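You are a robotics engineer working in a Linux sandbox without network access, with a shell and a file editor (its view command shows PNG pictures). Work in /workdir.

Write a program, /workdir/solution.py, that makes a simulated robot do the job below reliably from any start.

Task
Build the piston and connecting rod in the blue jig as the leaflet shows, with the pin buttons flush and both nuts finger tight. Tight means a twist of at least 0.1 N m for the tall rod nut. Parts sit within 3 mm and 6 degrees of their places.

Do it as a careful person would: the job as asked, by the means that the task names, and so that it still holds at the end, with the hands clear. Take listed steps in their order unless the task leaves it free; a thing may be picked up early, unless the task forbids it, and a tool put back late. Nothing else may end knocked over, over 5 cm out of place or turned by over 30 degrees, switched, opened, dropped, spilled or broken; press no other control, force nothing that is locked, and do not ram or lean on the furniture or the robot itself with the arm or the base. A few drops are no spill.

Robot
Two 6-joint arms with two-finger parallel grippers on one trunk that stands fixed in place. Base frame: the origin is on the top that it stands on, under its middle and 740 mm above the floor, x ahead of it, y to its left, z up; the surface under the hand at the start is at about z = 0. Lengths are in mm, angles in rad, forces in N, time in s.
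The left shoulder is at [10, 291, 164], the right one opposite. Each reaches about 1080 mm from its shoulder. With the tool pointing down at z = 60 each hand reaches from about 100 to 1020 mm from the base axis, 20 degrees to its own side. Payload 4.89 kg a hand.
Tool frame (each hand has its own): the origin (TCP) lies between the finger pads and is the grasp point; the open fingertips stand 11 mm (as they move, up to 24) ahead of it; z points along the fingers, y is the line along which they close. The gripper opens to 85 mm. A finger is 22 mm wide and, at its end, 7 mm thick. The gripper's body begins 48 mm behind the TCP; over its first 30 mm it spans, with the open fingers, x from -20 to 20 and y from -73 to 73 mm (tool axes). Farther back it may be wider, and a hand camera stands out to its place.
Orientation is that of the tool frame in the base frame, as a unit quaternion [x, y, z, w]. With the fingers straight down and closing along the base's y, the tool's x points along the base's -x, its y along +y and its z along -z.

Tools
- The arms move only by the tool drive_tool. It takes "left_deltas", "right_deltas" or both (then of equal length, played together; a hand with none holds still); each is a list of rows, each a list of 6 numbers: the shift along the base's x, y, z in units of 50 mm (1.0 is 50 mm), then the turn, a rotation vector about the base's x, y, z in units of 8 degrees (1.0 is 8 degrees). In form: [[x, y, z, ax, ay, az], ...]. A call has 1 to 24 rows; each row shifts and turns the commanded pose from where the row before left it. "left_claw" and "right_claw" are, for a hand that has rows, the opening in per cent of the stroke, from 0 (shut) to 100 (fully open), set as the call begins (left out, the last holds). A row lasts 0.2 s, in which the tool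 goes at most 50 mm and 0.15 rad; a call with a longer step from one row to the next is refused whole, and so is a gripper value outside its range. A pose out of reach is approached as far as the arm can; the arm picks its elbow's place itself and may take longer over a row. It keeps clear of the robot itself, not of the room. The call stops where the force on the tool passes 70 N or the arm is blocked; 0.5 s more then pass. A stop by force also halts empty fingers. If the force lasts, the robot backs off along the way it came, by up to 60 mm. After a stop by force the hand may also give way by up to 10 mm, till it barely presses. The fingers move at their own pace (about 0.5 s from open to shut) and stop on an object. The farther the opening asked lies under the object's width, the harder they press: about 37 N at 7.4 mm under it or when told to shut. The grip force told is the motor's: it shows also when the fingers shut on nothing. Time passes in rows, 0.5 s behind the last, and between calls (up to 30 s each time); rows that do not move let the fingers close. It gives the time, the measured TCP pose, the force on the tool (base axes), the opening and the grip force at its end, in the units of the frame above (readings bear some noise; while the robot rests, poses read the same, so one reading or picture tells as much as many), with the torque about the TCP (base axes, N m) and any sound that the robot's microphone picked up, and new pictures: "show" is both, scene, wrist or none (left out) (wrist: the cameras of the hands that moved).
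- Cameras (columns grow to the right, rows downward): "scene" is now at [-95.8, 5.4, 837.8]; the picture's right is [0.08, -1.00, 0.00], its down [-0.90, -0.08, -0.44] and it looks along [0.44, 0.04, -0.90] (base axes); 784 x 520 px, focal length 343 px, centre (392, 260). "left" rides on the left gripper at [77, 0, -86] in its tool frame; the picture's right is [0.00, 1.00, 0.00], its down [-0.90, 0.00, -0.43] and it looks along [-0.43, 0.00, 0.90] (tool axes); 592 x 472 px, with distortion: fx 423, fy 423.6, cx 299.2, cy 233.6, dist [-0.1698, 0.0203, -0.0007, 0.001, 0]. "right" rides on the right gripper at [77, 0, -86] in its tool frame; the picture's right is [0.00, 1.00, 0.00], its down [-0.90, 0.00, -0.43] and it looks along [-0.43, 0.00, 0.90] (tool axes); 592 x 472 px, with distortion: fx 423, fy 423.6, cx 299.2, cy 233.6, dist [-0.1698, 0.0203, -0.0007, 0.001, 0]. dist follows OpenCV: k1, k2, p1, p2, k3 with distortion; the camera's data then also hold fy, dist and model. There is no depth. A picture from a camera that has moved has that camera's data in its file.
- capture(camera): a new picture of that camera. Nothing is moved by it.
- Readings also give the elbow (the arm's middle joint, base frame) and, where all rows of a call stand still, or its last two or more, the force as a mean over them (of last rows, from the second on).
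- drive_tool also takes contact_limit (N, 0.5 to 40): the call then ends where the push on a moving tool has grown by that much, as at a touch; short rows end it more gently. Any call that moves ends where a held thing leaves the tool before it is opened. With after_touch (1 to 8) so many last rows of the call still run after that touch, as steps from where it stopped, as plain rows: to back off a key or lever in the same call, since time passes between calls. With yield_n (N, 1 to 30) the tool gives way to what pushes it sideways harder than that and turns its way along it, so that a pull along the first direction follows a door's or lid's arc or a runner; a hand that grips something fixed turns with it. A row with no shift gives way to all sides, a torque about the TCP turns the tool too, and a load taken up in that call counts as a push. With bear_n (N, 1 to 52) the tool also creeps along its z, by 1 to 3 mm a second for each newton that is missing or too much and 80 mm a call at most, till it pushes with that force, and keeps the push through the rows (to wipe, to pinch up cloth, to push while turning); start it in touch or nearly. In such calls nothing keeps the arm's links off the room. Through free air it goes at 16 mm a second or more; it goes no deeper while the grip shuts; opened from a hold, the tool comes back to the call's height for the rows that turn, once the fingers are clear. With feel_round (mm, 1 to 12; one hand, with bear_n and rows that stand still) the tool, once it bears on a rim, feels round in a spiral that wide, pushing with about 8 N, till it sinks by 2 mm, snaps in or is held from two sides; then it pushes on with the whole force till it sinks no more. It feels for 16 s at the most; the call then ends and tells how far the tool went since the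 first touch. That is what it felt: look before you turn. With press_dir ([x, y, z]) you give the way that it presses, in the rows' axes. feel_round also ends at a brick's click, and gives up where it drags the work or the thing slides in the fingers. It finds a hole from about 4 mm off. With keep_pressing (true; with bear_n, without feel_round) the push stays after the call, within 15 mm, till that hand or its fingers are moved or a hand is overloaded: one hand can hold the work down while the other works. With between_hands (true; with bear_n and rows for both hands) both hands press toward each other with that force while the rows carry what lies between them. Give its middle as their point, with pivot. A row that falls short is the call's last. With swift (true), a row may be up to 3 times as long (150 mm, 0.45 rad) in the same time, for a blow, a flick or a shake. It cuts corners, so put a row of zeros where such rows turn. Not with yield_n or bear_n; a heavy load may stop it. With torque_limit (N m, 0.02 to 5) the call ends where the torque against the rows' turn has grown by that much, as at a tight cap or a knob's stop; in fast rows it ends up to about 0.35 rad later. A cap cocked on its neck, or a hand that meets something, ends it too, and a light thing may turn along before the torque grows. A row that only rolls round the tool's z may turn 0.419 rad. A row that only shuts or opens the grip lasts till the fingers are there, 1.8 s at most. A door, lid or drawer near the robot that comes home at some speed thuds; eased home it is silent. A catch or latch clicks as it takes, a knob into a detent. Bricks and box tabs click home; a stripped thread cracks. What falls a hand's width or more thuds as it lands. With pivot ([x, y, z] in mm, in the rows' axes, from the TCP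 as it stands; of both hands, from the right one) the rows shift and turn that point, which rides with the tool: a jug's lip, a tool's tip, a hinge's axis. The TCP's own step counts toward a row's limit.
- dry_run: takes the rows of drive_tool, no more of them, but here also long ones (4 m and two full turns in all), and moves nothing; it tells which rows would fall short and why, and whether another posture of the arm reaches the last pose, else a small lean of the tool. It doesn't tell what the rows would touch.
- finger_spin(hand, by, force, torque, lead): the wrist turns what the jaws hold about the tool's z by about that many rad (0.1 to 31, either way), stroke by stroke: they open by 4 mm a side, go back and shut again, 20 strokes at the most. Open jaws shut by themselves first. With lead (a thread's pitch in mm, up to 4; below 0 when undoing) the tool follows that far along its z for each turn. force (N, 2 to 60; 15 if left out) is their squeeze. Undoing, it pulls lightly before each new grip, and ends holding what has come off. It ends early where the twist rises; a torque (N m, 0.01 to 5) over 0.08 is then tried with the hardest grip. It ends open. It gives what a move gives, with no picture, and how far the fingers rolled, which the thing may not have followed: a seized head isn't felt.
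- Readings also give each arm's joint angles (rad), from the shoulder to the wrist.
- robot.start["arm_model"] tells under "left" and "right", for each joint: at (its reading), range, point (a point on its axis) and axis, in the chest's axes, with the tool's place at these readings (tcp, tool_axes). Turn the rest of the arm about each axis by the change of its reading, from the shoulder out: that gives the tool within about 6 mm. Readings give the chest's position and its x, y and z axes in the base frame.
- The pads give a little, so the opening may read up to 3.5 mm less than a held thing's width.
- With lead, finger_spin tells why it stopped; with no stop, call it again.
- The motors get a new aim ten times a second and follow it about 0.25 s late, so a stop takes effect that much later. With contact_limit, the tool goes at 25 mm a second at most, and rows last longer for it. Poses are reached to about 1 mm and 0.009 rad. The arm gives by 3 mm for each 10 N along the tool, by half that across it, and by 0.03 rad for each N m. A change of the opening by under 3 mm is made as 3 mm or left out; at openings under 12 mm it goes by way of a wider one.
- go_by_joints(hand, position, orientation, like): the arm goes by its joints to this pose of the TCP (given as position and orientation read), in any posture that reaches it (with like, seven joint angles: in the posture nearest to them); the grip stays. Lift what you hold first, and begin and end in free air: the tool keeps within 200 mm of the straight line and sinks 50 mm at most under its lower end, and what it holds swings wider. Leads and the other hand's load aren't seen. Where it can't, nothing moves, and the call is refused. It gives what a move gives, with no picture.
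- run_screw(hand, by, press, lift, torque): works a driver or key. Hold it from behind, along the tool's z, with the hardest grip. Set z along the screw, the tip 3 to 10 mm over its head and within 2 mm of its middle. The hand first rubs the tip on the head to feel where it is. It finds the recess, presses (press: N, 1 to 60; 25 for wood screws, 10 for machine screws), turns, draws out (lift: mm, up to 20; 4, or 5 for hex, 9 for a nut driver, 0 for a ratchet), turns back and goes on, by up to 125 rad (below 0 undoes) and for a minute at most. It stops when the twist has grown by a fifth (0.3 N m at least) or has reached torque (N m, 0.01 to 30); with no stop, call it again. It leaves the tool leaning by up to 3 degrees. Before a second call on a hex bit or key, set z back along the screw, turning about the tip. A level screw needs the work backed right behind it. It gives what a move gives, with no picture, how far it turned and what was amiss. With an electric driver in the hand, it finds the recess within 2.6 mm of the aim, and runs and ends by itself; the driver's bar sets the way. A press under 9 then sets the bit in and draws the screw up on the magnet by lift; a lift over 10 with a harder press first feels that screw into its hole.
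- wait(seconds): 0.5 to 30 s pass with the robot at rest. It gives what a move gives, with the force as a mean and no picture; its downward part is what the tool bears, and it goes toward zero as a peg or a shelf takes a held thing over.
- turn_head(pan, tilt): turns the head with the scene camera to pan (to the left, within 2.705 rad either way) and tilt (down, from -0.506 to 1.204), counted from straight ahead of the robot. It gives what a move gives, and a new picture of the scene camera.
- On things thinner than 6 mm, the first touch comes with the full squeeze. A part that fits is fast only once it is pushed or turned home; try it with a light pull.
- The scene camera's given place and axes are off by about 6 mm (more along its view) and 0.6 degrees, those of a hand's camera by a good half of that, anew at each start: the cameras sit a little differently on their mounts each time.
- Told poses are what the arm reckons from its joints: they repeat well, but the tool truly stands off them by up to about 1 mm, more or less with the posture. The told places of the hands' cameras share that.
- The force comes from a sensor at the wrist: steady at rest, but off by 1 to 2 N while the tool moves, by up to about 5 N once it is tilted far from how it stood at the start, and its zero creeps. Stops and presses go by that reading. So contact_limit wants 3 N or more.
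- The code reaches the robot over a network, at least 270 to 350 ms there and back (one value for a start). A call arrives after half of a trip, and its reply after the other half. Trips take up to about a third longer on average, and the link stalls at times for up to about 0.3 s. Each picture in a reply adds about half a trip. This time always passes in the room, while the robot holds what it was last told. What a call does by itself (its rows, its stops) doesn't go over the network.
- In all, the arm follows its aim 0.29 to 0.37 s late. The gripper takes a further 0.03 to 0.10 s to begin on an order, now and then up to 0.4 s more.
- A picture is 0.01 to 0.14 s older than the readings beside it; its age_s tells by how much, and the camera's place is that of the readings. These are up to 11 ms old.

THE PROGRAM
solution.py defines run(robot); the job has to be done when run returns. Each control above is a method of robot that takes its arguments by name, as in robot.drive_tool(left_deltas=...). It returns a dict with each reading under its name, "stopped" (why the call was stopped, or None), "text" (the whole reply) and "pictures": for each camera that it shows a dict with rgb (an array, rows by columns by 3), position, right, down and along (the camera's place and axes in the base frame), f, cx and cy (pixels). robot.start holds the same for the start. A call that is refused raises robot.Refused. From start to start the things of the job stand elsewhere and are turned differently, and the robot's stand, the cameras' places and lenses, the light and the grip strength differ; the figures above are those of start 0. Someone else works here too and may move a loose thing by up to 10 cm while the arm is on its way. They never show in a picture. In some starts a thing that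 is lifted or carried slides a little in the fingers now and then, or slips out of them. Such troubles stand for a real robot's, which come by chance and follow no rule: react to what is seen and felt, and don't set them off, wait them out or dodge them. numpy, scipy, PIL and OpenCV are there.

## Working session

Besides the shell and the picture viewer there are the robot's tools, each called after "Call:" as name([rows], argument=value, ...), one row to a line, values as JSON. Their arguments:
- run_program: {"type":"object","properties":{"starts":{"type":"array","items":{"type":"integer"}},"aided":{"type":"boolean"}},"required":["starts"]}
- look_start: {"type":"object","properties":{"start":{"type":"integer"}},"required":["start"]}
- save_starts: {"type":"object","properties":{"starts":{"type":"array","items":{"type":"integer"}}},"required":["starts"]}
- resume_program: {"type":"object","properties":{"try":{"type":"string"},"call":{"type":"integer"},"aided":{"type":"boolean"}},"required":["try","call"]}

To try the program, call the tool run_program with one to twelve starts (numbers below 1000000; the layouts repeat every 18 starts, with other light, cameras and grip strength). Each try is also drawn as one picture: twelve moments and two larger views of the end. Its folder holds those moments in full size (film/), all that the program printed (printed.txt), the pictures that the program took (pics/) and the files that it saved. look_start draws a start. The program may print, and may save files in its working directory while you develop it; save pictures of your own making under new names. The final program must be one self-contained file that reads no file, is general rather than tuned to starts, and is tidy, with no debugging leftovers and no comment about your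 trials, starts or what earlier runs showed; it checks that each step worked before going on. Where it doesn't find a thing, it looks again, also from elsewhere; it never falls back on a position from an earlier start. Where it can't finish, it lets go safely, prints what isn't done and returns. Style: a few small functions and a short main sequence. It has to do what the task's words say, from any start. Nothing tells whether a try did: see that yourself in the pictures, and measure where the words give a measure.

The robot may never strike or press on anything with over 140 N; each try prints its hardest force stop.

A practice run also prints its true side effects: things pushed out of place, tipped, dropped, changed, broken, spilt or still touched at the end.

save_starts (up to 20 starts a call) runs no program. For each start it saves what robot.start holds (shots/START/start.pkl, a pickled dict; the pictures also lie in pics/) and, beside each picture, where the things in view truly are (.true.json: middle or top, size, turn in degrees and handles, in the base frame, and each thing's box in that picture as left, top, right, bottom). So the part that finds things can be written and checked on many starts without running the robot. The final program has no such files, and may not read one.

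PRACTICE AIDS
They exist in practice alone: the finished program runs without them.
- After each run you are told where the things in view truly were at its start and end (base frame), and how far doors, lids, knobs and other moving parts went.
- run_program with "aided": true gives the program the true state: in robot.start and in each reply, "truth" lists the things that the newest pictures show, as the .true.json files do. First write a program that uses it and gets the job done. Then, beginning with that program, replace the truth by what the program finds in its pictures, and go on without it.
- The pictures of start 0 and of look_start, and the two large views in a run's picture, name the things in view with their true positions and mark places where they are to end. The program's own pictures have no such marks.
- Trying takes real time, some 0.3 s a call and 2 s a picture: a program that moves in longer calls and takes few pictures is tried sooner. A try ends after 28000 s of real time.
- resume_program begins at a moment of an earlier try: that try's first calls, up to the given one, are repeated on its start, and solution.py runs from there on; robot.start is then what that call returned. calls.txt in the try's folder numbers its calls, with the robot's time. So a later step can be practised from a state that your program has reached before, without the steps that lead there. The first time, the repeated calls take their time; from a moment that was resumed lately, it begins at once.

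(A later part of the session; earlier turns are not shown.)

```bash
cd /workdir; cat src/25_robot.py; cat work/lg.py; echo; python3 work/lg.py 032_start73 280 420 | cut -c1-200 | head -70
```

```text
# ---------------------------------------------------------------- the robot's shape

SIDES = {"left": 1, "right": -1}
ARM_BASE = np.array([60.0, 420.0, 164.0])
UPPER_ARM, FOREARM, SIDE_STEP, WRIST_LINK, HAND_LENGTH, WIDE_OPEN = 425, 392, 134, 100, 242, 85
DOWN = turn("y", 180)
CAMERA = frame((77, 0, -86), np.array([[0, 1, 0], [-0.9019, 0, -0.432], [-0.432, 0, 0.9019]]).T)
CAMERA_ENDS = [(-55, 0, -84), (101, 0, -84)]
MAST = (np.array([11.0, 0, 107]), np.array([-170.0, 0, 830]), 20)
HUGE = 1e8
TABLE = np.array([[0, 0, -HUGE, HUGE]])


def tip_reach(opening):
    """How far the fingertips stand ahead of the TCP."""
    return np.sqrt(57.5 ** 2 - (opening / 2 - 5.5) ** 2) - 33


def hand_boxes(opening):
    """Half of the hand, as x, y and z ranges in the tool's frame: pad, its back, knuckle, palm, links, camera."""
    y, tip = opening / 2, tip_reach(opening)
    return np.array([(-11, 11, y, y + 7.5, tip - 37.5, tip), (-7.5, 7.5, y + 7.5, y + 13.5, tip - 45, tip - 6),
                     (-19, 19, y + 2, y + 33, tip - 60, tip - 40), (-20, 20, 0, 41, -80, -48),
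                     (-15, 15, 41, max(62, y + 31), -78, -48), (-55, 101, 0, 16, -120, -84)])


def finger_shape(opening):
    """What the hand's own camera sees of it."""
    y, tip = opening / 2, tip_reach(opening)
    link = loft([[(x, b + d, z) for x, d in ((-20, 0), (20, 0), (20, 24), (-20, 24))]
                 for b, z in ((3, -80), (y + 1, tip - 40))])
    return (box(*hand_boxes(opening)[0]) + box(-8, 8, y + 7.5, y + 14.5, tip - 40, tip - 5)
            + box(-19, 19, y + 2, y + 35, tip - 60, tip - 36) + link).twice()


def mirrored(pose, side):
    mirror = np.diag([1, SIDES[side], 1, 1])
    return mirror @ pose @ mirror


def posture_of(side, pose):
    """The arm's swing, the wrist's reach and height from the shoulder, and the hand's pitch, lean and roll."""
    pose = mirrored(pose, side)
    x, z = pose[:3, 0], pose[:3, 2]
    wrist = pose[:3, 3] - HAND_LENGTH * z - ARM_BASE
    swing = np.arctan2(wrist[1], wrist[0]) + np.arcsin(min(SIDE_STEP / norm(wrist[:2]), 1))
    ahead, outward = np.array([[np.cos(swing), np.sin(swing), 0], [-np.sin(swing), np.cos(swing), 0]])
    link = unit(np.cross(z, outward))
    wrist -= WRIST_LINK * link
    hand = np.arctan2(-link[2], link @ ahead), np.arcsin(z @ outward), np.arctan2(np.cross(link, x) @ z, -link @ x)
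    return np.r_[np.degrees(swing), wrist @ ahead, wrist[2], np.degrees(hand)]


def pose_of(side, posture):
    swing, reach, height, pitch, lean, roll = posture
    wrist = frame(ARM_BASE) @ turn("z", swing) @ shift(reach, -SIDE_STEP, height) @ turn("y", pitch)
    hand = shift(WRIST_LINK) @ turn("x", lean) @ turn("z", roll) @ DOWN @ shift(z=HAND_LENGTH)
    return mirrored(wrist @ hand, side)


def within_range(posture):
    _, reach, height, _, _, roll = posture
    return abs(roll) < 171 and reach > 0 and 157 < np.hypot(reach, height) < 795


def links(side, pose):
    """The arm as bars (two ends, radius): base, shoulder, upper arm, elbow, forearm, wrist, hand."""
    swing, reach, height = posture_of(side, pose)[:3]
    span = np.hypot(reach, height)
    rise = np.arctan2(height, reach) + np.arccos(
        np.clip((UPPER_ARM ** 2 + span ** 2 - FOREARM ** 2) / (2 * UPPER_ARM * span), -1, 1))
    x, z = UPPER_ARM * np.cos(rise), UPPER_ARM * np.sin(rise)
    joints = [(0, 0, -164), (0, 0, 0), (0, -138, 0), (x, -138, z), (x, -7, z), (reach, -7, height),
              (reach, -SIDE_STEP, height)]
    joints = np.r_[apply(frame(ARM_BASE) @ turn("z", swing), joints) * (1, SIDES[side], 1),
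                   apply(pose, [(0, 0, -HAND_LENGTH), (0, 0, -115)])]
    hand = apply(pose, [(0, -48, -52), (0, 48, -52), (-30, 0, -100), (82, 0, -100), (0, 0, -52), (0, 0, 5)])
    return list(zip(joints, joints[1:], (75, 64, 55, 60, 45, 42, 42, 40))) + list(zip(hand[::2], hand[1::2], [24] * 3))


def balls_along(bars):
    return np.concatenate([np.linspace(np.r_[a, radius], np.r_[b, radius], 2 + int(norm(b - a) / radius))
                           for a, b, radius in bars])


def box_gaps(boxes, pose, balls):
    """The least distance from each box of a hand at `pose`, or from its mirror image, to the balls."""
    points = (balls[:, :3] - pose[:3, 3]) @ pose[:3, :3]
    points[:, 1] = abs(points[:, 1])
    out = np.maximum(boxes[:, None, 0::2] - points, points - boxes[:, None, 1::2])
    return (norm(np.maximum(out, 0), axis=2) + np.minimum(out.max(2), 0) - balls[:, 3]).min(1, initial=99)


def ball_gap(some, others):
    return (cdist(some[:, :3], others[:, :3]) - some[:, 3:] - others[:, 3]).min(initial=99)


def swing_limits(side, pose, things):
    """How far an arm can swing before its shoulder's housing meets something tall, or might."""
    swing = posture_of(side, pose)[0]
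    if "rack" not in things:
        return -165, max(swing, -5) + 1
    balls = np.concatenate([skin_at(*thing) for thing in things.items()])
    tall = balls[balls[:, 2] > 105, :2] * (1, SIDES[side]) - ARM_BASE[:2]
    met = heading(tall[norm(tall, axis=1) < 222].T) + 90
    return min(met[met < swing].max(initial=-185) + 20, swing - 1), max(met[met >= swing].min(initial=185) - 20, swing + 1)


class Room:
    """What one arm has to keep clear of: the things, the wall behind the leaflet, the mast and the other arm."""

    def __init__(self, side, things, swings, other_links):
        self.side, self.things, self.swings, self.known = side, {"stand": np.eye(4), **things}, swings, {}
        leaflet = things["leaflet"][0, 3]
        wall = (leaflet + np.sign(leaflet) * (120 + HUGE), 0, 0, HUGE)
        self.bounds = np.r_[[wall], balls_along([MAST] + other_links)]
        self.rough = np.concatenate([TABLE] + [skin_at(*thing) for thing in self.things.items()])

    @cached_property
    def fine(self):
        points = [skin_at(*thing, True)[:, :3] for thing in self.things.items()]
        return KDTree(np.concatenate([np.zeros((0, 3))] + points), balanced_tree=False)

    def clearance(self, pose, opening, load=None):
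        """How near the hand and its load come to the things; -99 where the arm cannot stand so."""
        posture = posture_of(self.side, pose)
        if not (within_range(posture) and self.swings[0] < posture[0] < self.swings[1]):
            return -99
        boxes = hand_boxes(opening) if load is None else np.r_[hand_boxes(opening), [load]]
        bars = links(self.side, pose)
        arm = balls_along(bars[2:8])[3:]
        if min(*box_gaps(boxes, pose, np.r_[self.bounds, balls_along(bars[:3])]), ball_gap(arm, self.bounds)) < 12:
            return -99
        near = self.rough[norm(self.rough[:, :3] - pose[:3, 3], axis=1) - self.rough[:, 3] < 220]
        gaps = np.r_[box_gaps(boxes, pose, near), ball_gap(arm, self.rough[::3]) + 3]
        for index in np.flatnonzero(gaps[:-1] < 4) if gaps.min() > -9 else ():
            gaps[index] = min(self.fine_gap(boxes[index], pose), 8)
        return gaps.min()

    def fine_gap(self, box, pose):
        middles = apply(pose, box.reshape(3, 2).mean(1) * [(1, 1, 1), (1, -1, 1)])
        near = self.fine.query_ball_point(middles, norm(box[1::2] - box[::2]) / 2 + 6)
        points = self.fine.data[np.concatenate(near).astype(int)]
        return box_gaps(box[None], pose, np.r_[TABLE, np.c_[points, np.zeros(len(points))]])[0]

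    def crowding(self, poses, opening, least=0.3):
        """The cost of a tight fit at these poses: infinite where less than `least` is left."""
        cost = 0
        for pose in poses:
            key = np.round(pose * 50).astype(int).tobytes(), opening
                self.known[key] = self.clearance(pose, opening)
            if self.known[key] < least:
                return np.inf
            cost = max(cost, 60 / (1 + self.known[key]) if self.known[key] > 0 else 60 - 60 * self.known[key])
        return cost

    def route(self, start, goal, opening, load):
        """The lowest clear way up, across and down to the goal, or None."""
        roll = posture_of(self.side, start)[5]
        start = start @ turn("z", SIDES[self.side] * (roll - np.clip(roll, -170, 170)))
        for tuck, height in product((0, 130, 260), np.arange(max(min(start[2, 3], goal[2, 3]), 110), 600, 30)):
            top = raised(goal, height)
            way = [raised(start, height)] + across_to(self.side, raised(start, height), top, tuck)
            if all(self.clearance(pose, opening, load) > 22 for pose in way[len(way) // 2::-1] + way[len(way) // 2:]):
                clear = all(self.clearance(pose, opening) > 0 for pose in line(top, goal, 30))
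                return way + [top, goal] if clear else None
        return None


def across_to(side, start, goal, tuck=0):
    """The poses on the way from posture to posture, which leads round the base and unwinds the wrist.

    Midway, the arm is drawn in by `tuck`."""
    def way(count):
        postures = np.linspace(*ends, count)
        postures[:, 1] -= tuck * (1 - np.linspace(-1, 1, count) ** 2)
        return [pose_of(side, posture) for posture in postures]

    ends = posture_of(side, start), posture_of(side, goal)
    rough = way(9)
    return way(2 + int(8 * max(max(apart(a, b) / np.array([44, 8])) for a, b in zip(rough, rough[1:]))))[1:]
import sys,re
run,t0,t1=sys.argv[1],float(sys.argv[2]),float(sys.argv[3])
skip=sys.argv[4].split(',') if len(sys.argv)>4 else []
for l in open(f'/workdir/runs/{run}/log.txt'):
    m=re.match(r'\s*([\d.]+) (\S+)',l)
    if m and t0<=float(m.group(1))<=t1 and m.group(2) not in skip: print(l.rstrip()[:210])

 284.0 pic 26 right TRUE-belief (-1.0 -1.0 -0.97) tilt 45 yaw -89.00
 284.0 in hand pin (-0.03 -0.14 -0.45 0.70 -0.02 0.30) -> (-0.15 -0.01 -0.36) 0.66
 284.0 sighted piston [-0.0 0.7 0.0 | -0.0 -0.0 0.2] 0.50
 294.3 feed pin (0.00 0.00 0.00) -5.05 (0.10 -2.4 -2.6) BORE pis 0.3 pin -17.7
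 308.0 press -1 5.50 [14.7 -15.1 13.5 | -115.2 115.2 22.4] -1.53 (-0.10 -4.6 0.50) False BORE pis 0.3 pin -0.7
 310.6 ===== pin buttons cpu 78.84 MB 107 281 03:58
 310.6 fault right right hand would fall short: row 7, 8 (row 7: the arm would meet the robot's body; short by 15.0 mm and 0.0 rad; another posture of the arm reaches th
 310.6 fault right right hand would fall short: row 7, 8 (row 7: the arm would meet the robot's body; short by 15.0 mm and 0.0 rad; another posture of the arm reaches th
 310.6 fault right right hand would fall short: row 8, 9 (row 8: the arm would meet the robot's body; short by 15.0 mm and 0.0 rad; another posture of the arm reaches th
 310.6 fault right right hand would fall short: row 8, 9 (row 8: the arm would meet the robot's body; short by 15.0 mm and 0.0 rad; another posture of the arm reaches th
 310.6 fault right right hand would fall short: row 7, 8, 9 (row 7: the arm would meet the robot's body; short by 16.0 mm and 0.0 rad; another posture of the arm reaches
 310.6 fault right right hand would fall short: row 7, 8, 9 (row 7: the arm would meet the robot's body; short by 16.0 mm and 0.0 rad; another posture of the arm reaches
 310.6 fault right right hand would fall short: row 8, 9, 10 (row 8: the arm would meet the robot's body; short by 16.0 mm and 0.0 rad; another posture of the arm reache
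 310.6 fault right right hand would fall short: row 8, 9, 10 (row 8: the arm would meet the robot's body; short by 16.0 mm and 0.0 rad; another posture of the arm reache
 310.6 fault right right hand would fall short: row 8, 9, 10 (row 8: the arm would meet the robot's body; short by 15.0 mm and 0.0 rad; another posture of the arm reache
 310.6 fault right right hand would fall short: row 7, 8, 9 (row 7: the arm would meet the robot's body; short by 15.0 mm and 0.0 rad; another posture of the arm reaches
 352.6 fault left left hand would fall short: row 7, 8, 9 (row 7: the arm would meet the robot's body; short by 7.0 mm and 0.0 rad; another posture of the arm reaches t
 352.6 fault left left hand would fall short: row 7, 8, 9 (row 7: the arm would meet the robot's body; short by 7.0 mm and 0.0 rad; another posture of the arm reaches t
 352.6 fault left left hand would fall short: row 9 (row 9: the arm would meet the robot's body; short by 18.0 mm and 0.0 rad; another posture of the arm reaches the la
 352.6 fault left left hand would fall short: row 9 (row 9: the arm would meet the robot's body; short by 18.0 mm and 0.0 rad; another posture of the arm reaches the la
 352.6 fault left left hand would fall short: row 8, 9 (row 8: the arm would meet the robot's body; short by 4.0 mm and 0.0 rad; another posture of the arm reaches the
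 352.6 fault right right hand would fall short: row 9, 10 (row 9: the arm would meet the robot's body; short by 15.0 mm and 0.0 rad; another posture of the arm reaches t
 352.6 fault right right hand would fall short: row 9, 10 (row 9: the arm would meet the robot's body; short by 15.0 mm and 0.0 rad; another posture of the arm reaches t
 352.6 fault right right hand would fall short: row 9, 10 (row 9: the arm would meet the robot's body; short by 15.0 mm and 0.0 rad; another posture of the arm reaches t
 352.6 fault right right hand would fall short: row 9, 10 (row 9: the arm would meet the robot's body; short by 15.0 mm and 0.0 rad; another posture of the arm reaches t
 352.6 fault right right hand would fall short: row 9, 10, 11 (row 9: the arm would meet the robot's body; short by 16.0 mm and 0.0 rad; another posture of the arm reach
 352.6 fault right right hand would fall short: row 9, 10, 11 (row 9: the arm would meet the robot's body; short by 16.0 mm and 0.0 rad; another posture of the arm reach
 352.6 fault right right hand would fall short: row 9, 10, 11 (row 9: the arm would meet the robot's body; short by 16.0 mm and 0.0 rad; another posture of the arm reach
 352.6 fault right right hand would fall short: row 9, 10, 11 (row 9: the arm would meet the robot's body; short by 16.0 mm and 0.0 rad; another posture of the arm reach
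 352.6 fault right right hand would fall short: row 9, 10, 11 (row 9: the arm would meet the robot's body; short by 13.0 mm and 0.0 rad; another posture of the arm reach
 352.6 fault right right hand would fall short: row 9, 10, 11 (row 9: the arm would meet the robot's body; short by 15.0 mm and 0.0 rad; another posture of the arm reach
 352.6 fault left left hand would fall short: row 7, 8, 9 (row 7: the arm would meet the robot's body; short by 7.0 mm and 0.0 rad; another posture of the arm reaches t
 352.6 fault left left hand would fall short: row 7, 8, 9 (row 7: the arm would meet the robot's body; short by 7.0 mm and 0.0 rad; another posture of the arm reaches t
 352.6 fault left left hand would fall short: row 9 (row 9: the arm would meet the robot's body; short by 18.0 mm and 0.0 rad; another posture of the arm reaches the la
 352.6 fault left left hand would fall short: row 9 (row 9: the arm would meet the robot's body; short by 18.0 mm and 0.0 rad; another posture of the arm reaches the la
 352.6 fault left left hand would fall short: row 8, 9 (row 8: the arm would meet the robot's body; short by 4.0 mm and 0.0 rad; another posture of the arm reaches the
 352.6 fault right right hand would fall short: row 9, 10 (row 9: the arm would meet the robot's body; short by 15.0 mm and 0.0 rad; another posture of the arm reaches t
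 352.6 fault right right hand would fall short: row 9, 10 (row 9: the arm would meet the robot's body; short by 15.0 mm and 0.0 rad; another posture of the arm reaches t
 352.6 fault right right hand would fall short: row 9, 10 (row 9: the arm would meet the robot's body; short by 15.0 mm and 0.0 rad; another posture of the arm reaches t
 352.6 fault right right hand would fall short: row 9, 10 (row 9: the arm would meet the robot's body; short by 15.0 mm and 0.0 rad; another posture of the arm reaches t
 352.6 fault right right hand would fall short: row 9, 10, 11 (row 9: the arm would meet the robot's body; short by 16.0 mm and 0.0 rad; another posture of the arm reach
 352.6 fault right right hand would fall short: row 9, 10, 11 (row 9: the arm would meet the robot's body; short by 16.0 mm and 0.0 rad; another posture of the arm reach
 352.6 fault right right hand would fall short: row 9, 10, 11 (row 9: the arm would meet the robot's body; short by 16.0 mm and 0.0 rad; another posture of the arm reach
 352.6 fault right right hand would fall short: row 9, 10, 11 (row 9: the arm would meet the robot's body; short by 16.0 mm and 0.0 rad; another posture of the arm reach
 352.6 fault right right hand would fall short: row 8, 9 (row 8: the arm would meet the robot's body; short by 17.0 mm and 0.0 rad; another posture of the arm reaches th
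 352.6 fault right right hand would fall short: row 8, 9 (row 8: the arm would meet the robot's body; short by 17.0 mm and 0.0 rad; another posture of the arm reaches th
 352.6 fault right right hand would fall short: row 8, 9 (row 8: the arm would meet the robot's body; short by 17.0 mm and 0.0 rad; another posture of the arm reaches th
 352.6 fault right right hand would fall short: row 8, 9 (row 8: the arm would meet the robot's body; short by 17.0 mm and 0.0 rad; another posture of the arm reaches th
 352.6 fault right right hand would fall short: row 9, 10, 11 (row 9: the arm would meet the robot's body; short by 13.0 mm and 0.0 rad; another posture of the arm reach
 352.6 fault right right hand would fall short: row 9, 10, 11 (row 9: the arm would meet the robot's body; short by 15.0 mm and 0.0 rad; another posture of the arm reach
 352.6 fault left left hand would fall short: row 7, 8, 9 (row 7: the arm would meet the robot's body; short by 7.0 mm and 0.0 rad; another posture of the arm reaches t
 352.6 fault left left hand would fall short: row 7, 8, 9 (row 7: the arm would meet the robot's body; short by 7.0 mm and 0.0 rad; another posture of the arm reaches t
 352.6 fault right right hand would fall short: row 8, 9 (row 8: the arm would meet the robot's body; short by 12.0 mm and 0.0 rad; another posture of the arm reaches th
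 352.6 fault right right hand would fall short: row 8, 9 (row 8: the arm would meet the robot's body; short by 12.0 mm and 0.0 rad; another posture of the arm reaches th
 352.6 fault right right hand would fall short: row 8, 9 (row 8: the arm would meet the robot's body; short by 12.0 mm and 0.0 rad; another posture of the arm reaches th
 352.6 fault right right hand would fall short: row 8, 9 (row 8: the arm would meet the robot's body; short by 12.0 mm and 0.0 rad; another posture of the arm reaches th
 352.6 fault right right hand would fall short: row 8, 9 (row 8: the arm would meet the robot's body; short by 15.0 mm and 0.0 rad; another posture of the arm reaches th
 352.6 SETBACK the first button cannot be taken
 418.7 pic 27 right fbutton(151 -317 38 t94)
 418.7 locate pin board [178.4 -331.6 0.0 | 0.0 0.0 -15.2] 0.90
```

```bash
cd /workdir; python3 work/lg.py 032_start73 0 2000 fault | cut -c1-170 | tail -50; ls runs/032_start73; cat work/mc.py | head -60
```

```text
 875.8 pic 77 right fbutton(151 -317 38 t94)
 881.1 pic 78 right fbutton(151 -317 38 t94)
 881.1 closely pin board [0.0 0.0 0.0 | 0.0 0.0 0.0] 0
 881.1 locate pin board [171.2 -330.0 0.0 | 0.0 0.0 -15.1] 0.48
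 891.1 pic 79 right fbutton(151 -317 38 t94)
 896.5 pic 80 right fbutton(151 -317 38 t94)
 896.5 closely pin board [0.0 0.0 0.0 | 0.0 0.0 0.0] 0
 896.5 locate pin board [178.8 -331.8 0.0 | 0.0 0.0 -15.2] 0.92
 906.3 pic 81 right fbutton(151 -317 38 t94)
 911.7 pic 82 right fbutton(151 -317 38 t94)
 911.7 closely pin board [0.0 0.0 0.0 | 0.0 0.0 0.0] 0
 918.8 pic 83 left fbutton(151 -317 38 t94)
 924.8 pic 84 left fbutton(151 -317 38 t94)
 930.7 pic 85 left fbutton(151 -317 38 t94)
 934.5 pic 86 left fbutton(151 -317 38 t94)
 938.1 pic 87 left fbutton(151 -317 38 t94)
 941.7 pic 88 left fbutton(151 -317 38 t94)
 951.3 pic 89 left fbutton(151 -317 38 t94)
 965.4 pic 90 right fbutton(151 -317 38 t94)
 965.4 locate pin board [178.9 -332.1 0.0 | 0.0 0.0 -15.1] 0.93
 975.0 pic 91 right fbutton(151 -317 38 t94)
 980.4 pic 92 right fbutton(151 -317 38 t94)
 980.4 closely pin board [0.0 0.0 0.0 | 0.0 0.0 0.0] 0
 980.4 locate pin board [171.4 -330.6 0.0 | 0.0 0.0 -15.1] 0.47
 990.0 pic 93 right fbutton(151 -317 38 t94)
 995.4 pic 94 right fbutton(151 -317 38 t94)
 995.4 closely pin board [0.0 0.0 0.0 | 0.0 0.0 0.0] 0
 995.4 locate pin board [171.4 -330.6 0.0 | 0.0 0.0 -15.1] 0.47
1004.9 pic 95 right fbutton(151 -317 38 t94)
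1010.4 pic 96 right fbutton(151 -317 38 t94)
1010.4 closely pin board [0.0 0.0 0.0 | 0.0 0.0 0.0] 0
1014.7 pic 97 right fbutton(151 -317 38 t94)
1018.7 pic 98 right fbutton(151 -317 38 t94)
1024.4 pic 99 right fbutton(151 -317 38 t94)
1044.3 pic 100 left
1049.8 pic 101 left
1053.8 pic 102 left
1053.8 locate pin board [178.9 -332.4 0.0 | 0.0 0.0 -15.1] 0.93
1070.3 pic 103 left fbutton(151 -317 38 t94)
1086.2 pic 104 right fbutton(151 -317 38 t94)
1086.2 closely pin board [175.6 -324.7 0.0 | 0.0 -0.0 173.5] 0.15
1086.2 locate pin board [171.4 -330.6 0.0 | 0.0 0.0 -15.1] 0.47
1096.7 pic 105 right fbutton(151 -317 38 t94)
1102.2 pic 106 right fbutton(151 -317 38 t94)
1102.2 closely pin board [0.0 0.0 0.0 | 0.0 0.0 0.0] 0
1102.2 locate pin board [171.4 -330.6 0.0 | 0.0 0.0 -15.1] 0.46
1112.0 pic 107 right fbutton(151 -317 38 t94)
1117.4 pic 108 right fbutton(151 -317 38 t94)
1117.4 closely pin board [0.0 0.0 0.0 | 0.0 0.0 0.0] 0
1117.4 UNFINISHED the pin board was not found
calls.txt
film
film.png
log.txt
moves.txt
pics
printed.txt
solution.py
state09.pkl
state10.pkl
state11.pkl
state12.pkl
state13.pkl
views
"""kinematic test: mc.py whole layouts..  |  mc.py part[,part] seeds.. (part dropped at random)"""
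import sys,pickle,time,os,numpy as np
sys.path.insert(0,'/workdir'); import solution as S
from numpy.linalg import inv,norm
from scipy.spatial.transform import Rotation
from scipy.spatial import KDTree
src=open('/workdir/work/fake.py').read(); exec(src[src.index('class Fake'):src.index('LOG=[]')])
LOG=[]
S.note=lambda *a: (LOG.append(a), a[0]=="slid too far" and print(a)); S.watch=S.checkpoint=S.dropped=lambda *a:None
S.draw_out=lambda cell,arm,board: arm.move([S.frame(18*cell.things[board][:3,:3]@S.OUT)@arm.aim])
class V: tool=np.eye(4)
S.Cell.look=lambda s,arm: V
def confirm(cell,name,view): cell.robot.next_width=S._w
S.confirm=confirm
old=S.plans
def plans(*a):
    for p in old(*a): S._w=p[1].width; yield p
S.plans=plans
S.grip_seen=lambda cell,arm,view: arm.grip
S.sighted=lambda *a: np.eye(4)
S.inspect=lambda cell,arm,name,goal: cell.place(name,goal.pose)
S.shows_brass=lambda *a: True
h=[0]
def nut_height(*a): h[0]+=1; return 7.5*(h[0]%2)
S.nut_height=nut_height
def settled(name,pose):
    k=S.kind_of(name); shape=S.SHAPES[k]
    if pose[2,3]>100: return pose
    up=max((S.apply(same,att[2,:3]) for att,_ in S.RESTS[k] for same in S.SYMMETRIES[k]),key=lambda u:u@pose[2,:3])
    r=Rotation.align_vectors([(0,0,1)],[pose[:3,:3]@up])[0].as_matrix()
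    c=S.apply(pose,S.middle(shape))
    return S.shift(*c[:2])@S.resting(shape,S.frame((0,0,0),r@pose[:3,:3]))
def find(cell,name,*a):
    if name in S.FIXTURES: cell.place(name,cell.last_seen[name])
    else: cell.place(name,settled(name,cell.last_seen[name]))
S.find=find
ld=S.let_down
def let_down(cell,arm): LOG.append(('SETBACK','LET DOWN')); return ld(cell,arm)
S.let_down=let_down
def things_of(i):
    things=pickle.load(open(f'/workdir/work/things{i}.pkl','rb'))
    if (inv(things['jig'])@things['pin board'])[1,3]>0: things['jig']=things['jig']@S.turn('z',180)
    return things
def report(only=None):
    out=[]
    for l in LOG:
        if l[0]=='take' and (only is None or l[1] in only):
            out.append('%s:%s c%d t%s'%(l[1].replace('first ','1').replace('second ','2')[:4],l[2][0],l[5],'/'.join('%.0f'%x for x in l[6])))
        if l[0] in('SETBACK','UNFINISHED') and 'brought' not in str(l[1]): out.append('!'+str(l[1])[-22:])
    return ' '.join(out[:14])
def dropped_cell(name,seed):
    rng=np.random.default_rng(seed+1000*list(S.SEATS).index(name)); i=seed%18
    cell=S.Cell(Fake())
    for n,p in things_of(i).items(): cell.place(n,p)
    home=cell.things[name][:2,3]
    for n in S.SEATS:
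        if n==name: break
        cell.forget(n); cell.place(n,S.goal_of(cell,n).pose@S.shift(y={'pin':21,'button':6}.get(S.kind_of(n),0))); cell.built.append(n)
    cell.forget(name); k=S.kind_of(name); shape=S.SHAPES[k]
    tree=KDTree(np.concatenate([S.skin_at(*t,True)[:,:3] for t in list(cell.things.items())+[('stand',np.eye(4))]])); ground=S.height_map(cell.solid()+S.FEET)
```

```bash
cd /workdir; cat src/35_search.py
```

```text
# ---------------------------------------------------------------- finding things

UPRIGHT, ON_END, OVERTURNED = np.eye(4), turn("x", 90), turn("x", 180)
LYING_BUTTON, TOPPLING_BUTTON = turn("x", -16), turn("x", 20)

# The ways in which a thing can rest, each with the turn about z after which it looks the same.
RESTS = {
    "jig": [(UPRIGHT, 180)], "rack": [(UPRIGHT, 180)],
    "pin board": [(UPRIGHT, 360)], "bearing board": [(UPRIGHT, 360)],
    "piston": [(UPRIGHT, 180), (OVERTURNED, 1), (ON_END, 360), (turn("y", 90), 360)],
    "rod": [(turn("x", 89), 360)],
    "pin": [(UPRIGHT, 180), (ON_END, 1)],
    "button": [(ON_END, 1), (LYING_BUTTON, 360)],
    "shell": [(UPRIGHT, 180), (OVERTURNED, 180), (ON_END, 360)],
    "gauge": [(UPRIGHT, 180), (ON_END, 1)],
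    "cap": [(UPRIGHT, 180), (OVERTURNED, 180), (ON_END, 360)],
    "nut": [(UPRIGHT, 60), (OVERTURNED, 1), (turn("x", 98), 360)],
}
FLAT, LEANING, LEVEL = (5, 5, 1, 0.01, 0.01, 8), (5, 5, 4, 8, 8, 8), np.eye(3)[:2]
FIXTURES = ("jig", "leaflet", "rack", "pin board", "bearing board")
FEET = sum((lathe([(radius, 0), (radius, 100)]).at(shift(x, y)) for x, y, radius in
            ((0, 0, 50), (60, 420, 95), (60, -420, 95))), Shape())
BENCH = np.array([[-330.0, -560.0], [760.0, 560.0]])
NO_EDGE = (127, 127, 0)


def middle(shape):
    return (shape.triangles.min((0, 1)) + shape.triangles.max((0, 1))) / 2


def resting(shape, attitude):
    """The pose of a shape that lies in this attitude on z = 0, with its middle over the origin."""
    points = apply(attitude, shape.triangles.reshape(-1, 3))
    return shift(*-(points.min(0) + points.max(0))[:2] / 2, -points[:, 2].min()) @ attitude


def edge_field(view):
    """A view's edges on a map of the table round the camera's foot: doubled direction times clarity; sight."""
    coarse = np.mgrid[-395:396:10, -395:396:10, 0:1].T[0] * view.eye[2] / 300 + view.eye * (1, 1, 0)
    points = coarse.reshape(-1, 3)
    seen = (view.frames(points) & ~hidden(view.eye, points, view.blind)).reshape(80, 80, 1)
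    fine = cv2.resize(np.dstack([view.project(coarse), seen]).astype(np.float32), (800, 800))
    picture, seen = view.sample(fine[..., :2]), fine[..., 2] > 0.95
    gx, gy = (cv2.Sobel(picture, cv2.CV_32F, *axis, scale=1 / 8) for axis in ((1, 0), (0, 1)))
    cosine, sine = (gx * gx - gy * gy).sum(2), (2 * gx * gy).sum(2)
    power = np.hypot(cosine, sine) + 1e-6
    clarity = np.clip((np.sqrt(power) - 2) / 7, 0, 1) * seen / power
    return (127 * np.dstack([cosine * clarity, sine * clarity, seen])).astype(np.int8)


def height_map(solid):
    """Gives a function that tells how high the solid stands over points of the table."""
    top = np.zeros((np.ptp(BENCH, axis=0)[::-1] / 2).astype(int), np.float32)
    for corners in solid.triangles[np.argsort(solid.triangles[..., 2].max(1))]:
        cv2.fillConvexPoly(top, np.round((corners[:, :2] - BENCH[0]) / 2).astype(np.int32), corners[:, 2].max())

    def height_at(points):
        cells = np.clip(np.round((points[..., :2] - BENCH[0]) / 2).astype(int), 0, np.array(top.shape[::-1]) - 1)
        return top[cells[..., 1], cells[..., 0]]
    return height_at


class Chart:
    """A grid over a part of the table, on which the edges of all views are laid at any level."""

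    def __init__(self, views, corners, cell):
        self.origin, self.cell = corners[0], cell
        self.size = tuple(int(n) for n in (corners[1] - corners[0]) / cell)
        self.fields, self.levels = [], {}
        for view in views:
            view.field = edge_field(view) if view.field is None else view.field
            side = int(800 / max(300 * cell / view.eye[2], 1))
            field = cv2.resize(view.field.astype(np.float32) / 127, (side, side), interpolation=cv2.INTER_AREA)
            field = cv2.GaussianBlur(field, (0, 0), 0.4 if side == 800 else 0.7)
            field[..., :2] /= np.maximum(np.hypot(field[..., :1], field[..., 1:2]), min(side / 640, 1))
            self.fields.append((view.eye, np.round(127 * field + NO_EDGE).astype(np.uint8)))

    def edges_at(self, z):
        if z not in self.levels:
            total = np.zeros(self.size[::-1] + (3,), np.float32)
            for eye, field in self.fields:
                scale = len(field) * 0.375 / max(eye[2] - z, 1)
                onto = np.c_[np.eye(2) * scale * self.cell, (self.origin - eye[:2]) * scale + (len(field) - 1) / 2]
                total += cv2.warpAffine(field, onto, self.size, flags=cv2.INTER_LINEAR | cv2.WARP_INVERSE_MAP,
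                                        borderValue=NO_EDGE)
            total -= np.float32(NO_EDGE) * len(self.fields)
            self.levels[z] = [np.pad(total[..., k] / (total[..., 2] + 50), 40) for k in (0, 1)]
        return self.levels[z]

    def match(self, points, directions):
        """How well edges at these points are borne out, with the origin over each cell."""
        score = np.zeros(self.size[::-1], np.float32)
        for point, angle in zip(points, 2 * np.arctan2(directions[:, 1], directions[:, 0])):
            x, y = np.round(point[:2] / self.cell).astype(int) + 40
            level = round(point[2] / (2 * self.cell)) * 2 * self.cell
            for edges, share in zip(self.edges_at(level), (-np.cos(angle), -np.sin(angle))):
                cv2.scaleAdd(edges[y:y + self.size[1], x:x + self.size[0]], share / len(points), score, score)
        return score


def top_view(solid, cell):
    """Points on the level edges that a solid shows from above, and their directions."""
    above = View(dict(rgb=np.zeros((200, 200)), position=(0, 0, 3000), right=(1, 0, 0), down=(0, -1, 0),
                      along=(0, 0, -1), f=3000 / cell, cx=100, cy=100))
    points, directions = outline(above, solid, gap=1.2)
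    level = np.flatnonzero(abs(directions[:, 2]) < 0.5)
    level = level[::1 + len(level) // 70]
    return points[level], directions[level]


def likely_poses(shape, rests, floors, views, ground, corners):
    """The poses at which a resting shape fits the views' edges best, where the ground leaves room for it.

    Each comes with a handicap, which is for lying in an unusual way."""
    radius = norm(np.ptp(shape.triangles, axis=(0, 1))[:2]) / 2
    chart = Chart(views, corners, np.clip(radius / 20, 1.5, 6))
    top, found = ground(chart.origin + chart.cell * np.indices(chart.size).T), []
    for (attitude, period), floor in product(rests, floors):
        room = cv2.erode(abs(top - floor), np.ones((3, 3))) < 4
        if not room.any():
            continue
        rest, handicap = shift(z=floor) @ resting(shape, attitude), 0.1 * (attitude is not rests[0][0])
        points, directions = top_view(shape.at(rest), chart.cell)
        turns = [turn("z", yaw) for yaw in np.arange(0, period, np.degrees(1.8 * chart.cell / radius))]
        best, which = np.zeros_like(top), np.zeros(top.shape, int)
        for index, turned in enumerate(turns):
            score = chart.match(apply(turned, points), apply(turned, directions))
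            which[score > best], best = index, np.maximum(best, score)
        best *= room
        for _ in range(5):
            _, score, _, cell = cv2.minMaxLoc(best)
            place = shift(*chart.origin + chart.cell * np.array(cell)) @ turns[which[cell[::-1]]]
            found.append((score - handicap / 2, place @ rest, handicap))
            cv2.circle(best, cell, 6, 0, -1)
    return [entry[1:] for entry in sorted(found, key=lambda entry: -entry[0])[:8] if entry[0] > 0.05]


def level_pivot(shape, pose):
    """The base's axes at the middle of a shape, in the shape's frame."""
    return frame(middle(shape), pose[:3, :3].T)


def fit_resting(shape, pose, views, cover, may_lean, span=6):
    """Fits a shape without tilting it, unless a lean fits clearly better."""
    pose, pivot = slid(shape, pose, views, cover, LEVEL, span), level_pivot(shape, pose)
    flat = fit(shape, pose, views, FLAT, cover, pivot=pivot)
    leaning = fit(shape, flat[0], views, LEANING, cover, (6, 5, 4, 3, 2, 2), pivot) if may_lean else flat
    return leaning if leaning[1] > flat[1] + 0.07 else flat


def locate(name, shape, views, cover, corners=BENCH, haunts=(), refuted=()):
    """Where in the views a thing rests, among the things in `cover`, and how well it fits there.

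    It may rest on the table, on a board or at one of its haunts, but not at a refuted place."""
    loose, ground = kind_of(name) not in FIXTURES, height_map(cover + FEET)

    def tried(pose, handicap, free=True):
        place = apply(pose, middle(shape))
        near = sorted((view for view in views if view.frames(place)), key=lambda view: norm(view.eye - place))[:5]
        pose, quality = fit_resting(shape, pose, near, cover, loose, 6 if loose else 16) if near else (pose, 0)
        afloat = apply(pose, shape.triangles)[..., 2].min() - ground(place)
        pose = shift(z=-afloat) @ pose if free and abs(afloat) < 2.5 else pose
        quality = quality if free else min(quality, evidence(shape, pose, near, cover) + 0.05)
        points = skin_at(name, pose)
        sunk = free and np.mean(np.maximum(points[:, 2], 0) < ground(points) - 3) > 0.15
        return 0 if sunk or any(norm(place - other) < 10 for other in refuted) else quality - handicap, pose, handicap, free

    guesses = likely_poses(shape, RESTS[kind_of(name)], (0, 11) if loose else (0,), views, ground, corners)
    found = [tried(*guess) for guess in guesses] + [tried(pose, 0, False) for pose in haunts]
    for _, pose, *rest in sorted(found, key=lambda entry: -entry[0])[:2]:
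        pivot = level_pivot(shape, pose)
        found += [tried(pose @ pivot @ turn("z", yaw) @ inv(pivot), *rest) for yaw in (-10, 0, 10, 90, 180, 270)]
    quality, pose = max(found, key=lambda entry: entry[0], default=(0, np.eye(4)))[:2]
    return pose, quality


def tumbled(shape, place, views, cover):
    """The best fit of a shape about a place, in any attitude: what has fallen may lean on something."""
    pivot = frame(middle(shape))
    found = [(frame(place, axes) @ inv(pivot), 0) for axes in Rotation.create_group("I").as_matrix()]
    for count, reaches in ((60, (8, 6, 4, 3)), (10, (6, 5, 4, 3, 2, 2))):
        found = [fit(shape, slid(shape, pose, views, cover, LEVEL, 8), views, (5, 5, 5, 30, 30, 30), cover, reaches, pivot)
                 for pose, _ in found[:count]]
        found.sort(key=lambda result: -result[1])
    return found[0]


def shows_brass(view, button):
    """Whether a close view is yellow where it should have a button's face."""
    face = apply(button, np.mgrid[-3:4, 0:1, -3:4].reshape(3, -1).T)
    red, green, blue = view.sample(view.project(face)[None])[0].T + 4
    note("brass", np.median(np.minimum(red, green) * green / (red * blue)))  # dev
    return view.frames(face).all() and np.median(np.minimum(red, green) * green / (red * blue)) > 1.4


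def locate_leaflet(view):
    """The pose at which the leaflet's face is best seen as a white sheet on a darker ground."""
    def border(margin):
        u, v = 210 + margin, 153 + margin
        corners = np.array([(-u, -v), (u, -v), (u, v), (-u, v)])
        y, up = np.linspace(corners, np.roll(corners, 1, 0), 8, endpoint=False).reshape(-1, 2).T
        return np.c_[0.5 * up - 20, y, 0.866 * up + 132]

    places = np.mgrid[120:720:12, -300:300:12, 0:1].reshape(3, -1).T
    best = np.eye(4), 0.0
    for yaw in np.r_[-30:31:3, 150:211:3]:
        inside, outside = (view.sample(view.project(apply(turn("z", yaw), border(margin) + places[:, None]))).min(2)
                           for margin in (-8, 14))
        score = np.clip((inside - outside) / 40, -1, 1).mean(1)
        if score.max() > best[1]:
            best = turn("z", yaw) @ shift(*places[score.argmax()]), score.max()
    return best[0]


def pad_edges(view):
    """Points on those edges of the finger pads that their own camera sees best, and their directions."""
    ends = np.array([(11, 6.5, -34), (11, 6.5, -4), (11, 1.4, -35), (11, 1.4, -4), (-11, 0, -34), (-11, 0, -4),
                     (11, 1.5, -3.7), (11, 6.5, -3.7), (11, 2, -37.6), (11, 6.5, -37.6), (-8, 0, 0), (8, 0, 0)])
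    ends += (0, view.opening / 2, tip_reach(view.opening))
    ends = apply(view.tool, np.r_[ends, ends * (1, -1, 1)])
    return np.linspace(ends[::2], ends[1::2], 8).reshape(-1, 3), np.tile(unit(ends[1::2] - ends[::2]), (8, 1))


def calibrate(views, jig):
    """How a hand's camera sits off its told place, from its pads and the jig. Gives that and the jig's pose."""
    shifts = np.mgrid[-9:9:0.8, -9:9:0.8, -16:16:0.8].reshape(3, -1).T
    support = sum(np.concatenate([edge_support(view, *pad_edges(view), some @ view.told[:3, :3].T)
                                  for some in np.array_split(shifts, 20)]) for view in views[:3])
    total, spread = np.r_[-shifts[support.argmax()], np.zeros(7)], np.array([4, 4, 4, 0.4, 0.4, 0.4, 20, 20, 3, 10])
    for view in views:
        view.pose = view.told @ twist(total[:6])
    jig = slid(SHAPES["jig"], shift(z=-jig[2, 3]) @ jig, views, Shape(), LEVEL, 15)
    for reach in (6, 5, 4, 3, 2, 2):
        rows = []
        for view in views:
            view.pose = view.told @ twist(total[:6])
            edges = outline(view, SHAPES["jig"].at(jig))
            slopes, offsets, weights = edge_equations(view, *edges, view.pose, reach)
            rows.append((np.c_[-slopes, edge_equations(view, *edges, jig, reach)[0][:, [0, 1, 2, 5]]], offsets, weights))
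            slopes, offsets, weights = edge_equations(view, *pad_edges(view), view.pose, min(reach, 4))
            rows.append((np.c_[-slopes, np.zeros((len(slopes), 4))], offsets, weights))
        step = solve_robustly(*(np.concatenate(part) for part in zip(*rows)), reach, spread, total)
        total, jig = total + step, jig @ shift(*step[6:9]) @ turn("z", step[9])
    return twist(total[:6]), jig
```

```bash
cd /workdir; cat src/20_models.py; cat work/dv.py; python3 work/lg.py 032_start73 400 520 fault | cut -c1-170 | head -30
```

```text
# ---------------------------------------------------------------- the things of the job

ALONG_Y = turn("x", -90)
PISTON_RADIUS, PIN_HALF, STUD_X, STUD_TOP, CAP_SEAT = 28.0, 21.2, 28.6, 33.2, 19.8
JIG_FLOOR, PIN_LEVEL, SPLIT_LEVEL = 36.0, 62.9, 151.0


def jig_shape():
    cheek = [(10.5, 131), (16.9, 131), (16.9, 142.8), (12.5, 142.8), (10.5, 138.2)]
    half = (slab([(35.6, 10), (50, 10), (50, 131), (31.1, 131), (31.1, 120.1), (35.6, 120.1)], -16.9, 16.9)
            + slab([(37.6, 131), (50, 131), (50, 142.8), (39.7, 142.8), (37.6, 138.2)], -10.5, 10.5)
            + slab(cheek, 31.1, 50).at(turn("z", -90)) + slab(cheek, -50, -31.1).at(turn("z", 90)))
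    for side in (-1, 1):
        half += lathe([(5.8, 10), (5.8, 13.8)], 6).at(shift(55.4, side * 51.3))
        half += stroke([(side * 1.2, 35.2, 10.05), (side * 1.2, 61, 10.05)], (0, 0, 1))
    return (half.twice() + box(-65.6, 65.6, -61.8, 61.8, 0, 10) + box(-35.1, 35.1, -35.1, 35.1, 10, JIG_FLOOR)
            + lathe([(33.9, JIG_FLOOR), (33.9, 41.9), (30, 41.9), (30, JIG_FLOOR)], 40, False))


def piston_shape():
    x, z = np.array(arc(8.2, 0, 360, 25)).T
    y = np.sqrt(PISTON_RADIUS ** 2 - x * x)
    boss = lathe([(7.5, 10.6), (12, 10.6), (12, 24.6)], 20, False).at(shift(z=26.9) @ ALONG_Y)
    bore = stroke(np.c_[x, y + 0.05, z + 26.9], unit(np.c_[x, y, 0 * x]))
    wall = lathe([(PISTON_RADIUS, 0), (PISTON_RADIUS, 48), (24.6, 48), (24.6, 8)], 40, False)
    return wall + (boss + bore).twice() + Shape(triangles=lathe([(27, 0), (27, 8)], 12).triangles)


def rod_shape():
    big_end = slab([(-37, 0), (-37, -19.8)] + arc(24.5, 234, 306, 7) + [(37, -19.8), (37, 0)]
                   + arc(19.2, 360, 180, 15), -10, 10)
    shank = slab([(-11.8, -22), (-7, -79), (7, -79), (11.8, -22)], -5.5, 5.5)
    eye = lathe([(8, -9.2), (12.1, -9.2), (12.1, 9.2), (8, 9.2)], 20, False).at(shift(z=-88) @ ALONG_Y)
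    stud = lathe([(3.85, 0), (3.85, STUD_TOP - 1.5), (2.75, STUD_TOP)], 14).at(shift(STUD_X))
    return big_end + shank + eye + stud.twice()


def pin_shape():
    profile = [(4.2, -PIN_HALF), (6.4, -PIN_HALF), (7.05, 1.4 - PIN_HALF)]
    return lathe(profile + [(r, -z) for r, z in profile[::-1]], 24, False).at(ALONG_Y) + Shape(
        triangles=lathe([(6, 2 - PIN_HALF), (6, PIN_HALF - 2)], 8).at(ALONG_Y).triangles)


def shell_shape():
    def band(inner, outer, y0, y1):
        return slab(arc(outer, 180, 360, 15) + arc(inner, 360, 180, 15), y0, y1)
    return band(16.9, 19, -11.1, 11.1) + band(16.9, 23.5, 11.1, 12.6).twice()


def cap_shape():
    half = [(36.7, 0), (36.7, CAP_SEAT)] + arc(24.8, 53, 69, 3) + [(8.9, 34.8)]
    holes = (rim(4.4, CAP_SEAT + 0.05) + rim(4.4, -0.05, -1)).at(shift(STUD_X)).twice()
    return slab(half + [(-x, z) for x, z in half[::-1]] + arc(19, 180, 0, 15), -9.8, 9.8) + holes


def nut_shape():
    hexagon = lathe([(7.55, 2), (7.55, 15.4)], 6)
    return lathe([(8.3, 0), (8.3, 1.5), (6.5, 2.3)], 20) + hexagon + rim(4.1, 15.45) + rim(4.1, -0.05, -1)


def rack_shape():
    post = (box(27.3, 47.9, -19.7, 19.7, 9.8, 95) + box(38, 47.9, -19.7, 19.7, 95, 102)
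            + box(27.3, 38, 11.7, 19.7, 95, 102) + box(27.3, 38, -19.7, -11.7, 95, 102))
    return box(-52, 52, -34, 34, 0, 9.8) + post.twice()


def vee_block(x, y, half, top, mouth, thick):
    outline = [(-half, 12), (half, 12), (half, top), (mouth, top), (0, top - mouth), (-mouth, top), (-half, top)]
    return slab(outline, -thick / 2, thick / 2).at(shift(x, y))


def button_post(x, y):
    return box(x - 9, x + 9, y - 6, y + 6, 12, 47)


SHAPES = {
    "jig": jig_shape(),
    "rack": rack_shape(),
    "pin board": box(-55, 55, -48, 48, 0, 12) + vee_block(28, 0, 17, 37.4, 9, 12) + button_post(-30, 12.2),
    "bearing board": (box(-85, 85, -95, 95, 0, 12) + vee_block(45, 55, 26.8, 39.3, 18.7, 14)
                      + vee_block(45, -5, 29, 38.7, 21, 14) + button_post(-55, 72.4)),
    "stand": lathe([(50, 0), (50, 48), (36, 50), (36, 92)]) + box(-130, 74, -27, 27, 92, 108),
    "leaflet": slab([(-96, 4), (80, 4), (60, 269), (56, 269)], -210, 210),
    "piston": piston_shape(),
    "rod": rod_shape(),
    "pin": pin_shape(),
    "button": lathe([(6, 0), (7, 1), (7, 5), (3.85, 5), (3.85, 16), (3, 17)], 20).at(ALONG_Y),
    "shell": shell_shape(),
    "gauge": lathe([(16.7, -13), (16.7, 13)], 32).at(ALONG_Y),
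    "cap": cap_shape(),
    "nut": nut_shape(),
}

# Where the holders keep their parts.
KEPT = {
    "rod": ("rack", shift(z=114.5)),
    "pin": ("pin board", shift(28, 0, 38.3)),
    "first button": ("pin board", shift(-30, -0.8, 37.4) @ turn("x", 4)),
    "second button": ("bearing board", shift(-55, 59.4, 37.4) @ turn("x", 4)),
    "lower shell": ("bearing board", shift(45, -5, 44.3)),
    "gauge": ("bearing board", shift(45, 55, 44.3)),
    "upper shell": ("bearing board", shift(45, -60, 12) @ turn("y", 180)),
}


def kind_of(name):
    return name if name in SHAPES else name.split()[-1]


def shape_of(name):
    return SHAPES[kind_of(name)]


@cache
def skin(kind, fine):
    """Balls (x, y, z, radius) that cover a thing: mere points if fine, else few and with some slack."""
    size = norm(np.ptp(SHAPES[kind].triangles, axis=(0, 1)))
    gap = max(1.2, size / 150) if fine else max(7, size / 25)
    points = SHAPES[kind].cloud(gap)
    return np.c_[points, np.full(len(points), 0 if fine else 0.6 * gap)]


def skin_at(name, pose, fine=False):
    balls = skin(kind_of(name), fine)
    return np.c_[apply(pose, balls[:, :3]), balls[:, 3]]
"""dv.py run n[,n..] [-s scale] [-r radius] : overlays of saved views; crops round the TCP"""
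import sys,glob,pickle,re,numpy as np,cv2
sys.path.insert(0,'/workdir'); sys.path.insert(0,'/workdir/work')
import solution as S
from data import overlay,sheet
from PIL import Image
def get(run,n):
    d=pickle.load(open(f'/workdir/runs/{run}/views/{n:03d}.pkl','rb'))
    pics=sorted(p for p in glob.glob(f'/workdir/runs/{run}/pics/*.png') if not p.split('/')[-1].startswith('000'))
    v=S.View.__new__(S.View); v.__dict__.update(d['meta']); v.field=None
    v.raw=np.asarray(Image.open(pics[n-1]).convert('RGB')); v.image=cv2.GaussianBlur(v.raw.astype(np.float32),(0,0),0.7)
    other='left' if d['side']=='right' else 'right'
    bars=[S.MAST]+S.links(d['side'],d['poses'][d['side']])[:3]+S.links(other,d['poses'][other])
    v.blind=sum((S.bar(*l) for l in bars),S.finger_shape(v.opening).at(v.tool)).triangles
    return v,d
def solid(d,without=()): return sum((S.shape_of(n).at(p) for n,p in d['things'].items() if n not in without),S.Shape())
if __name__=='__main__':
    a=sys.argv; opt=lambda k,x: float(a[a.index(k)+1]) if k in a else x
    ims=[]
    for n in map(int,a[2].split(',')):
        v,d=get(a[1],n); sol=solid(d)
        if d['holds']: sol=sol+S.shape_of(d['holds']).at(v.tool@np.linalg.inv(d['grip']))
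        r=opt('-r',0)
        im=overlay(v,[] if '-n' in a else [sol],None,opt('-s',1),(S.apply(v.tool,(opt('-x',0),0,opt('-z',25))),r) if r else None)
        ims.append(im[::-1,::-1])
    sheet(ims,int(opt('-c',3)))
 418.7 pic 27 right fbutton(151 -317 38 t94)
 418.7 locate pin board [178.4 -331.6 0.0 | 0.0 0.0 -15.2] 0.90
 424.6 pic 28 right fbutton(151 -317 38 t94)
 430.0 pic 29 right fbutton(151 -317 38 t94)
 430.0 closely pin board [0.0 0.0 0.0 | 0.0 0.0 0.0] 0
 430.0 locate pin board [178.8 -331.9 0.0 | 0.0 0.0 -15.2] 0.91
 439.3 pic 30 right fbutton(151 -317 38 t94)
 444.7 pic 31 right fbutton(151 -317 38 t94)
 444.7 closely pin board [0.0 0.0 0.0 | 0.0 0.0 0.0] 0
 444.7 locate pin board [178.8 -332.0 0.0 | 0.0 0.0 -15.2] 0.91
 454.7 pic 32 right fbutton(151 -317 38 t94)
 460.1 pic 33 right fbutton(151 -317 38 t94)
 460.1 closely pin board [0.0 0.0 0.0 | 0.0 0.0 0.0] 0
 463.4 pic 34 right fbutton(151 -317 38 t94)
 466.8 pic 35 right fbutton(151 -317 38 t94)
 471.5 pic 36 right fbutton(151 -317 38 t94)
 471.5 locate pin board [178.9 -332.0 0.0 | 0.0 0.0 -15.1] 0.91
 480.9 pic 37 right fbutton(151 -317 38 t94)
 486.3 pic 38 right fbutton(151 -317 38 t94)
 486.3 closely pin board [0.0 0.0 0.0 | 0.0 0.0 0.0] 0
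 486.3 locate pin board [178.7 -331.9 0.0 | 0.0 0.0 -15.2] 0.90
 496.2 pic 39 right fbutton(151 -317 38 t94)
 501.6 pic 40 right fbutton(151 -317 38 t94)
 501.6 closely pin board [0.0 0.0 0.0 | 0.0 0.0 0.0] 0
 501.6 locate pin board [178.9 -332.5 0.0 | 0.0 0.0 -15.1] 0.92
 511.4 pic 41 right fbutton(151 -317 38 t94)
 516.8 pic 42 right fbutton(151 -317 38 t94)
 516.8 closely pin board [0.0 0.0 0.0 | 0.0 0.0 0.0] 0
```

```bash
cd /workdir; python3 work/dv.py 032_start73 27,28,29 -c 3
```

```text
(no output)
```

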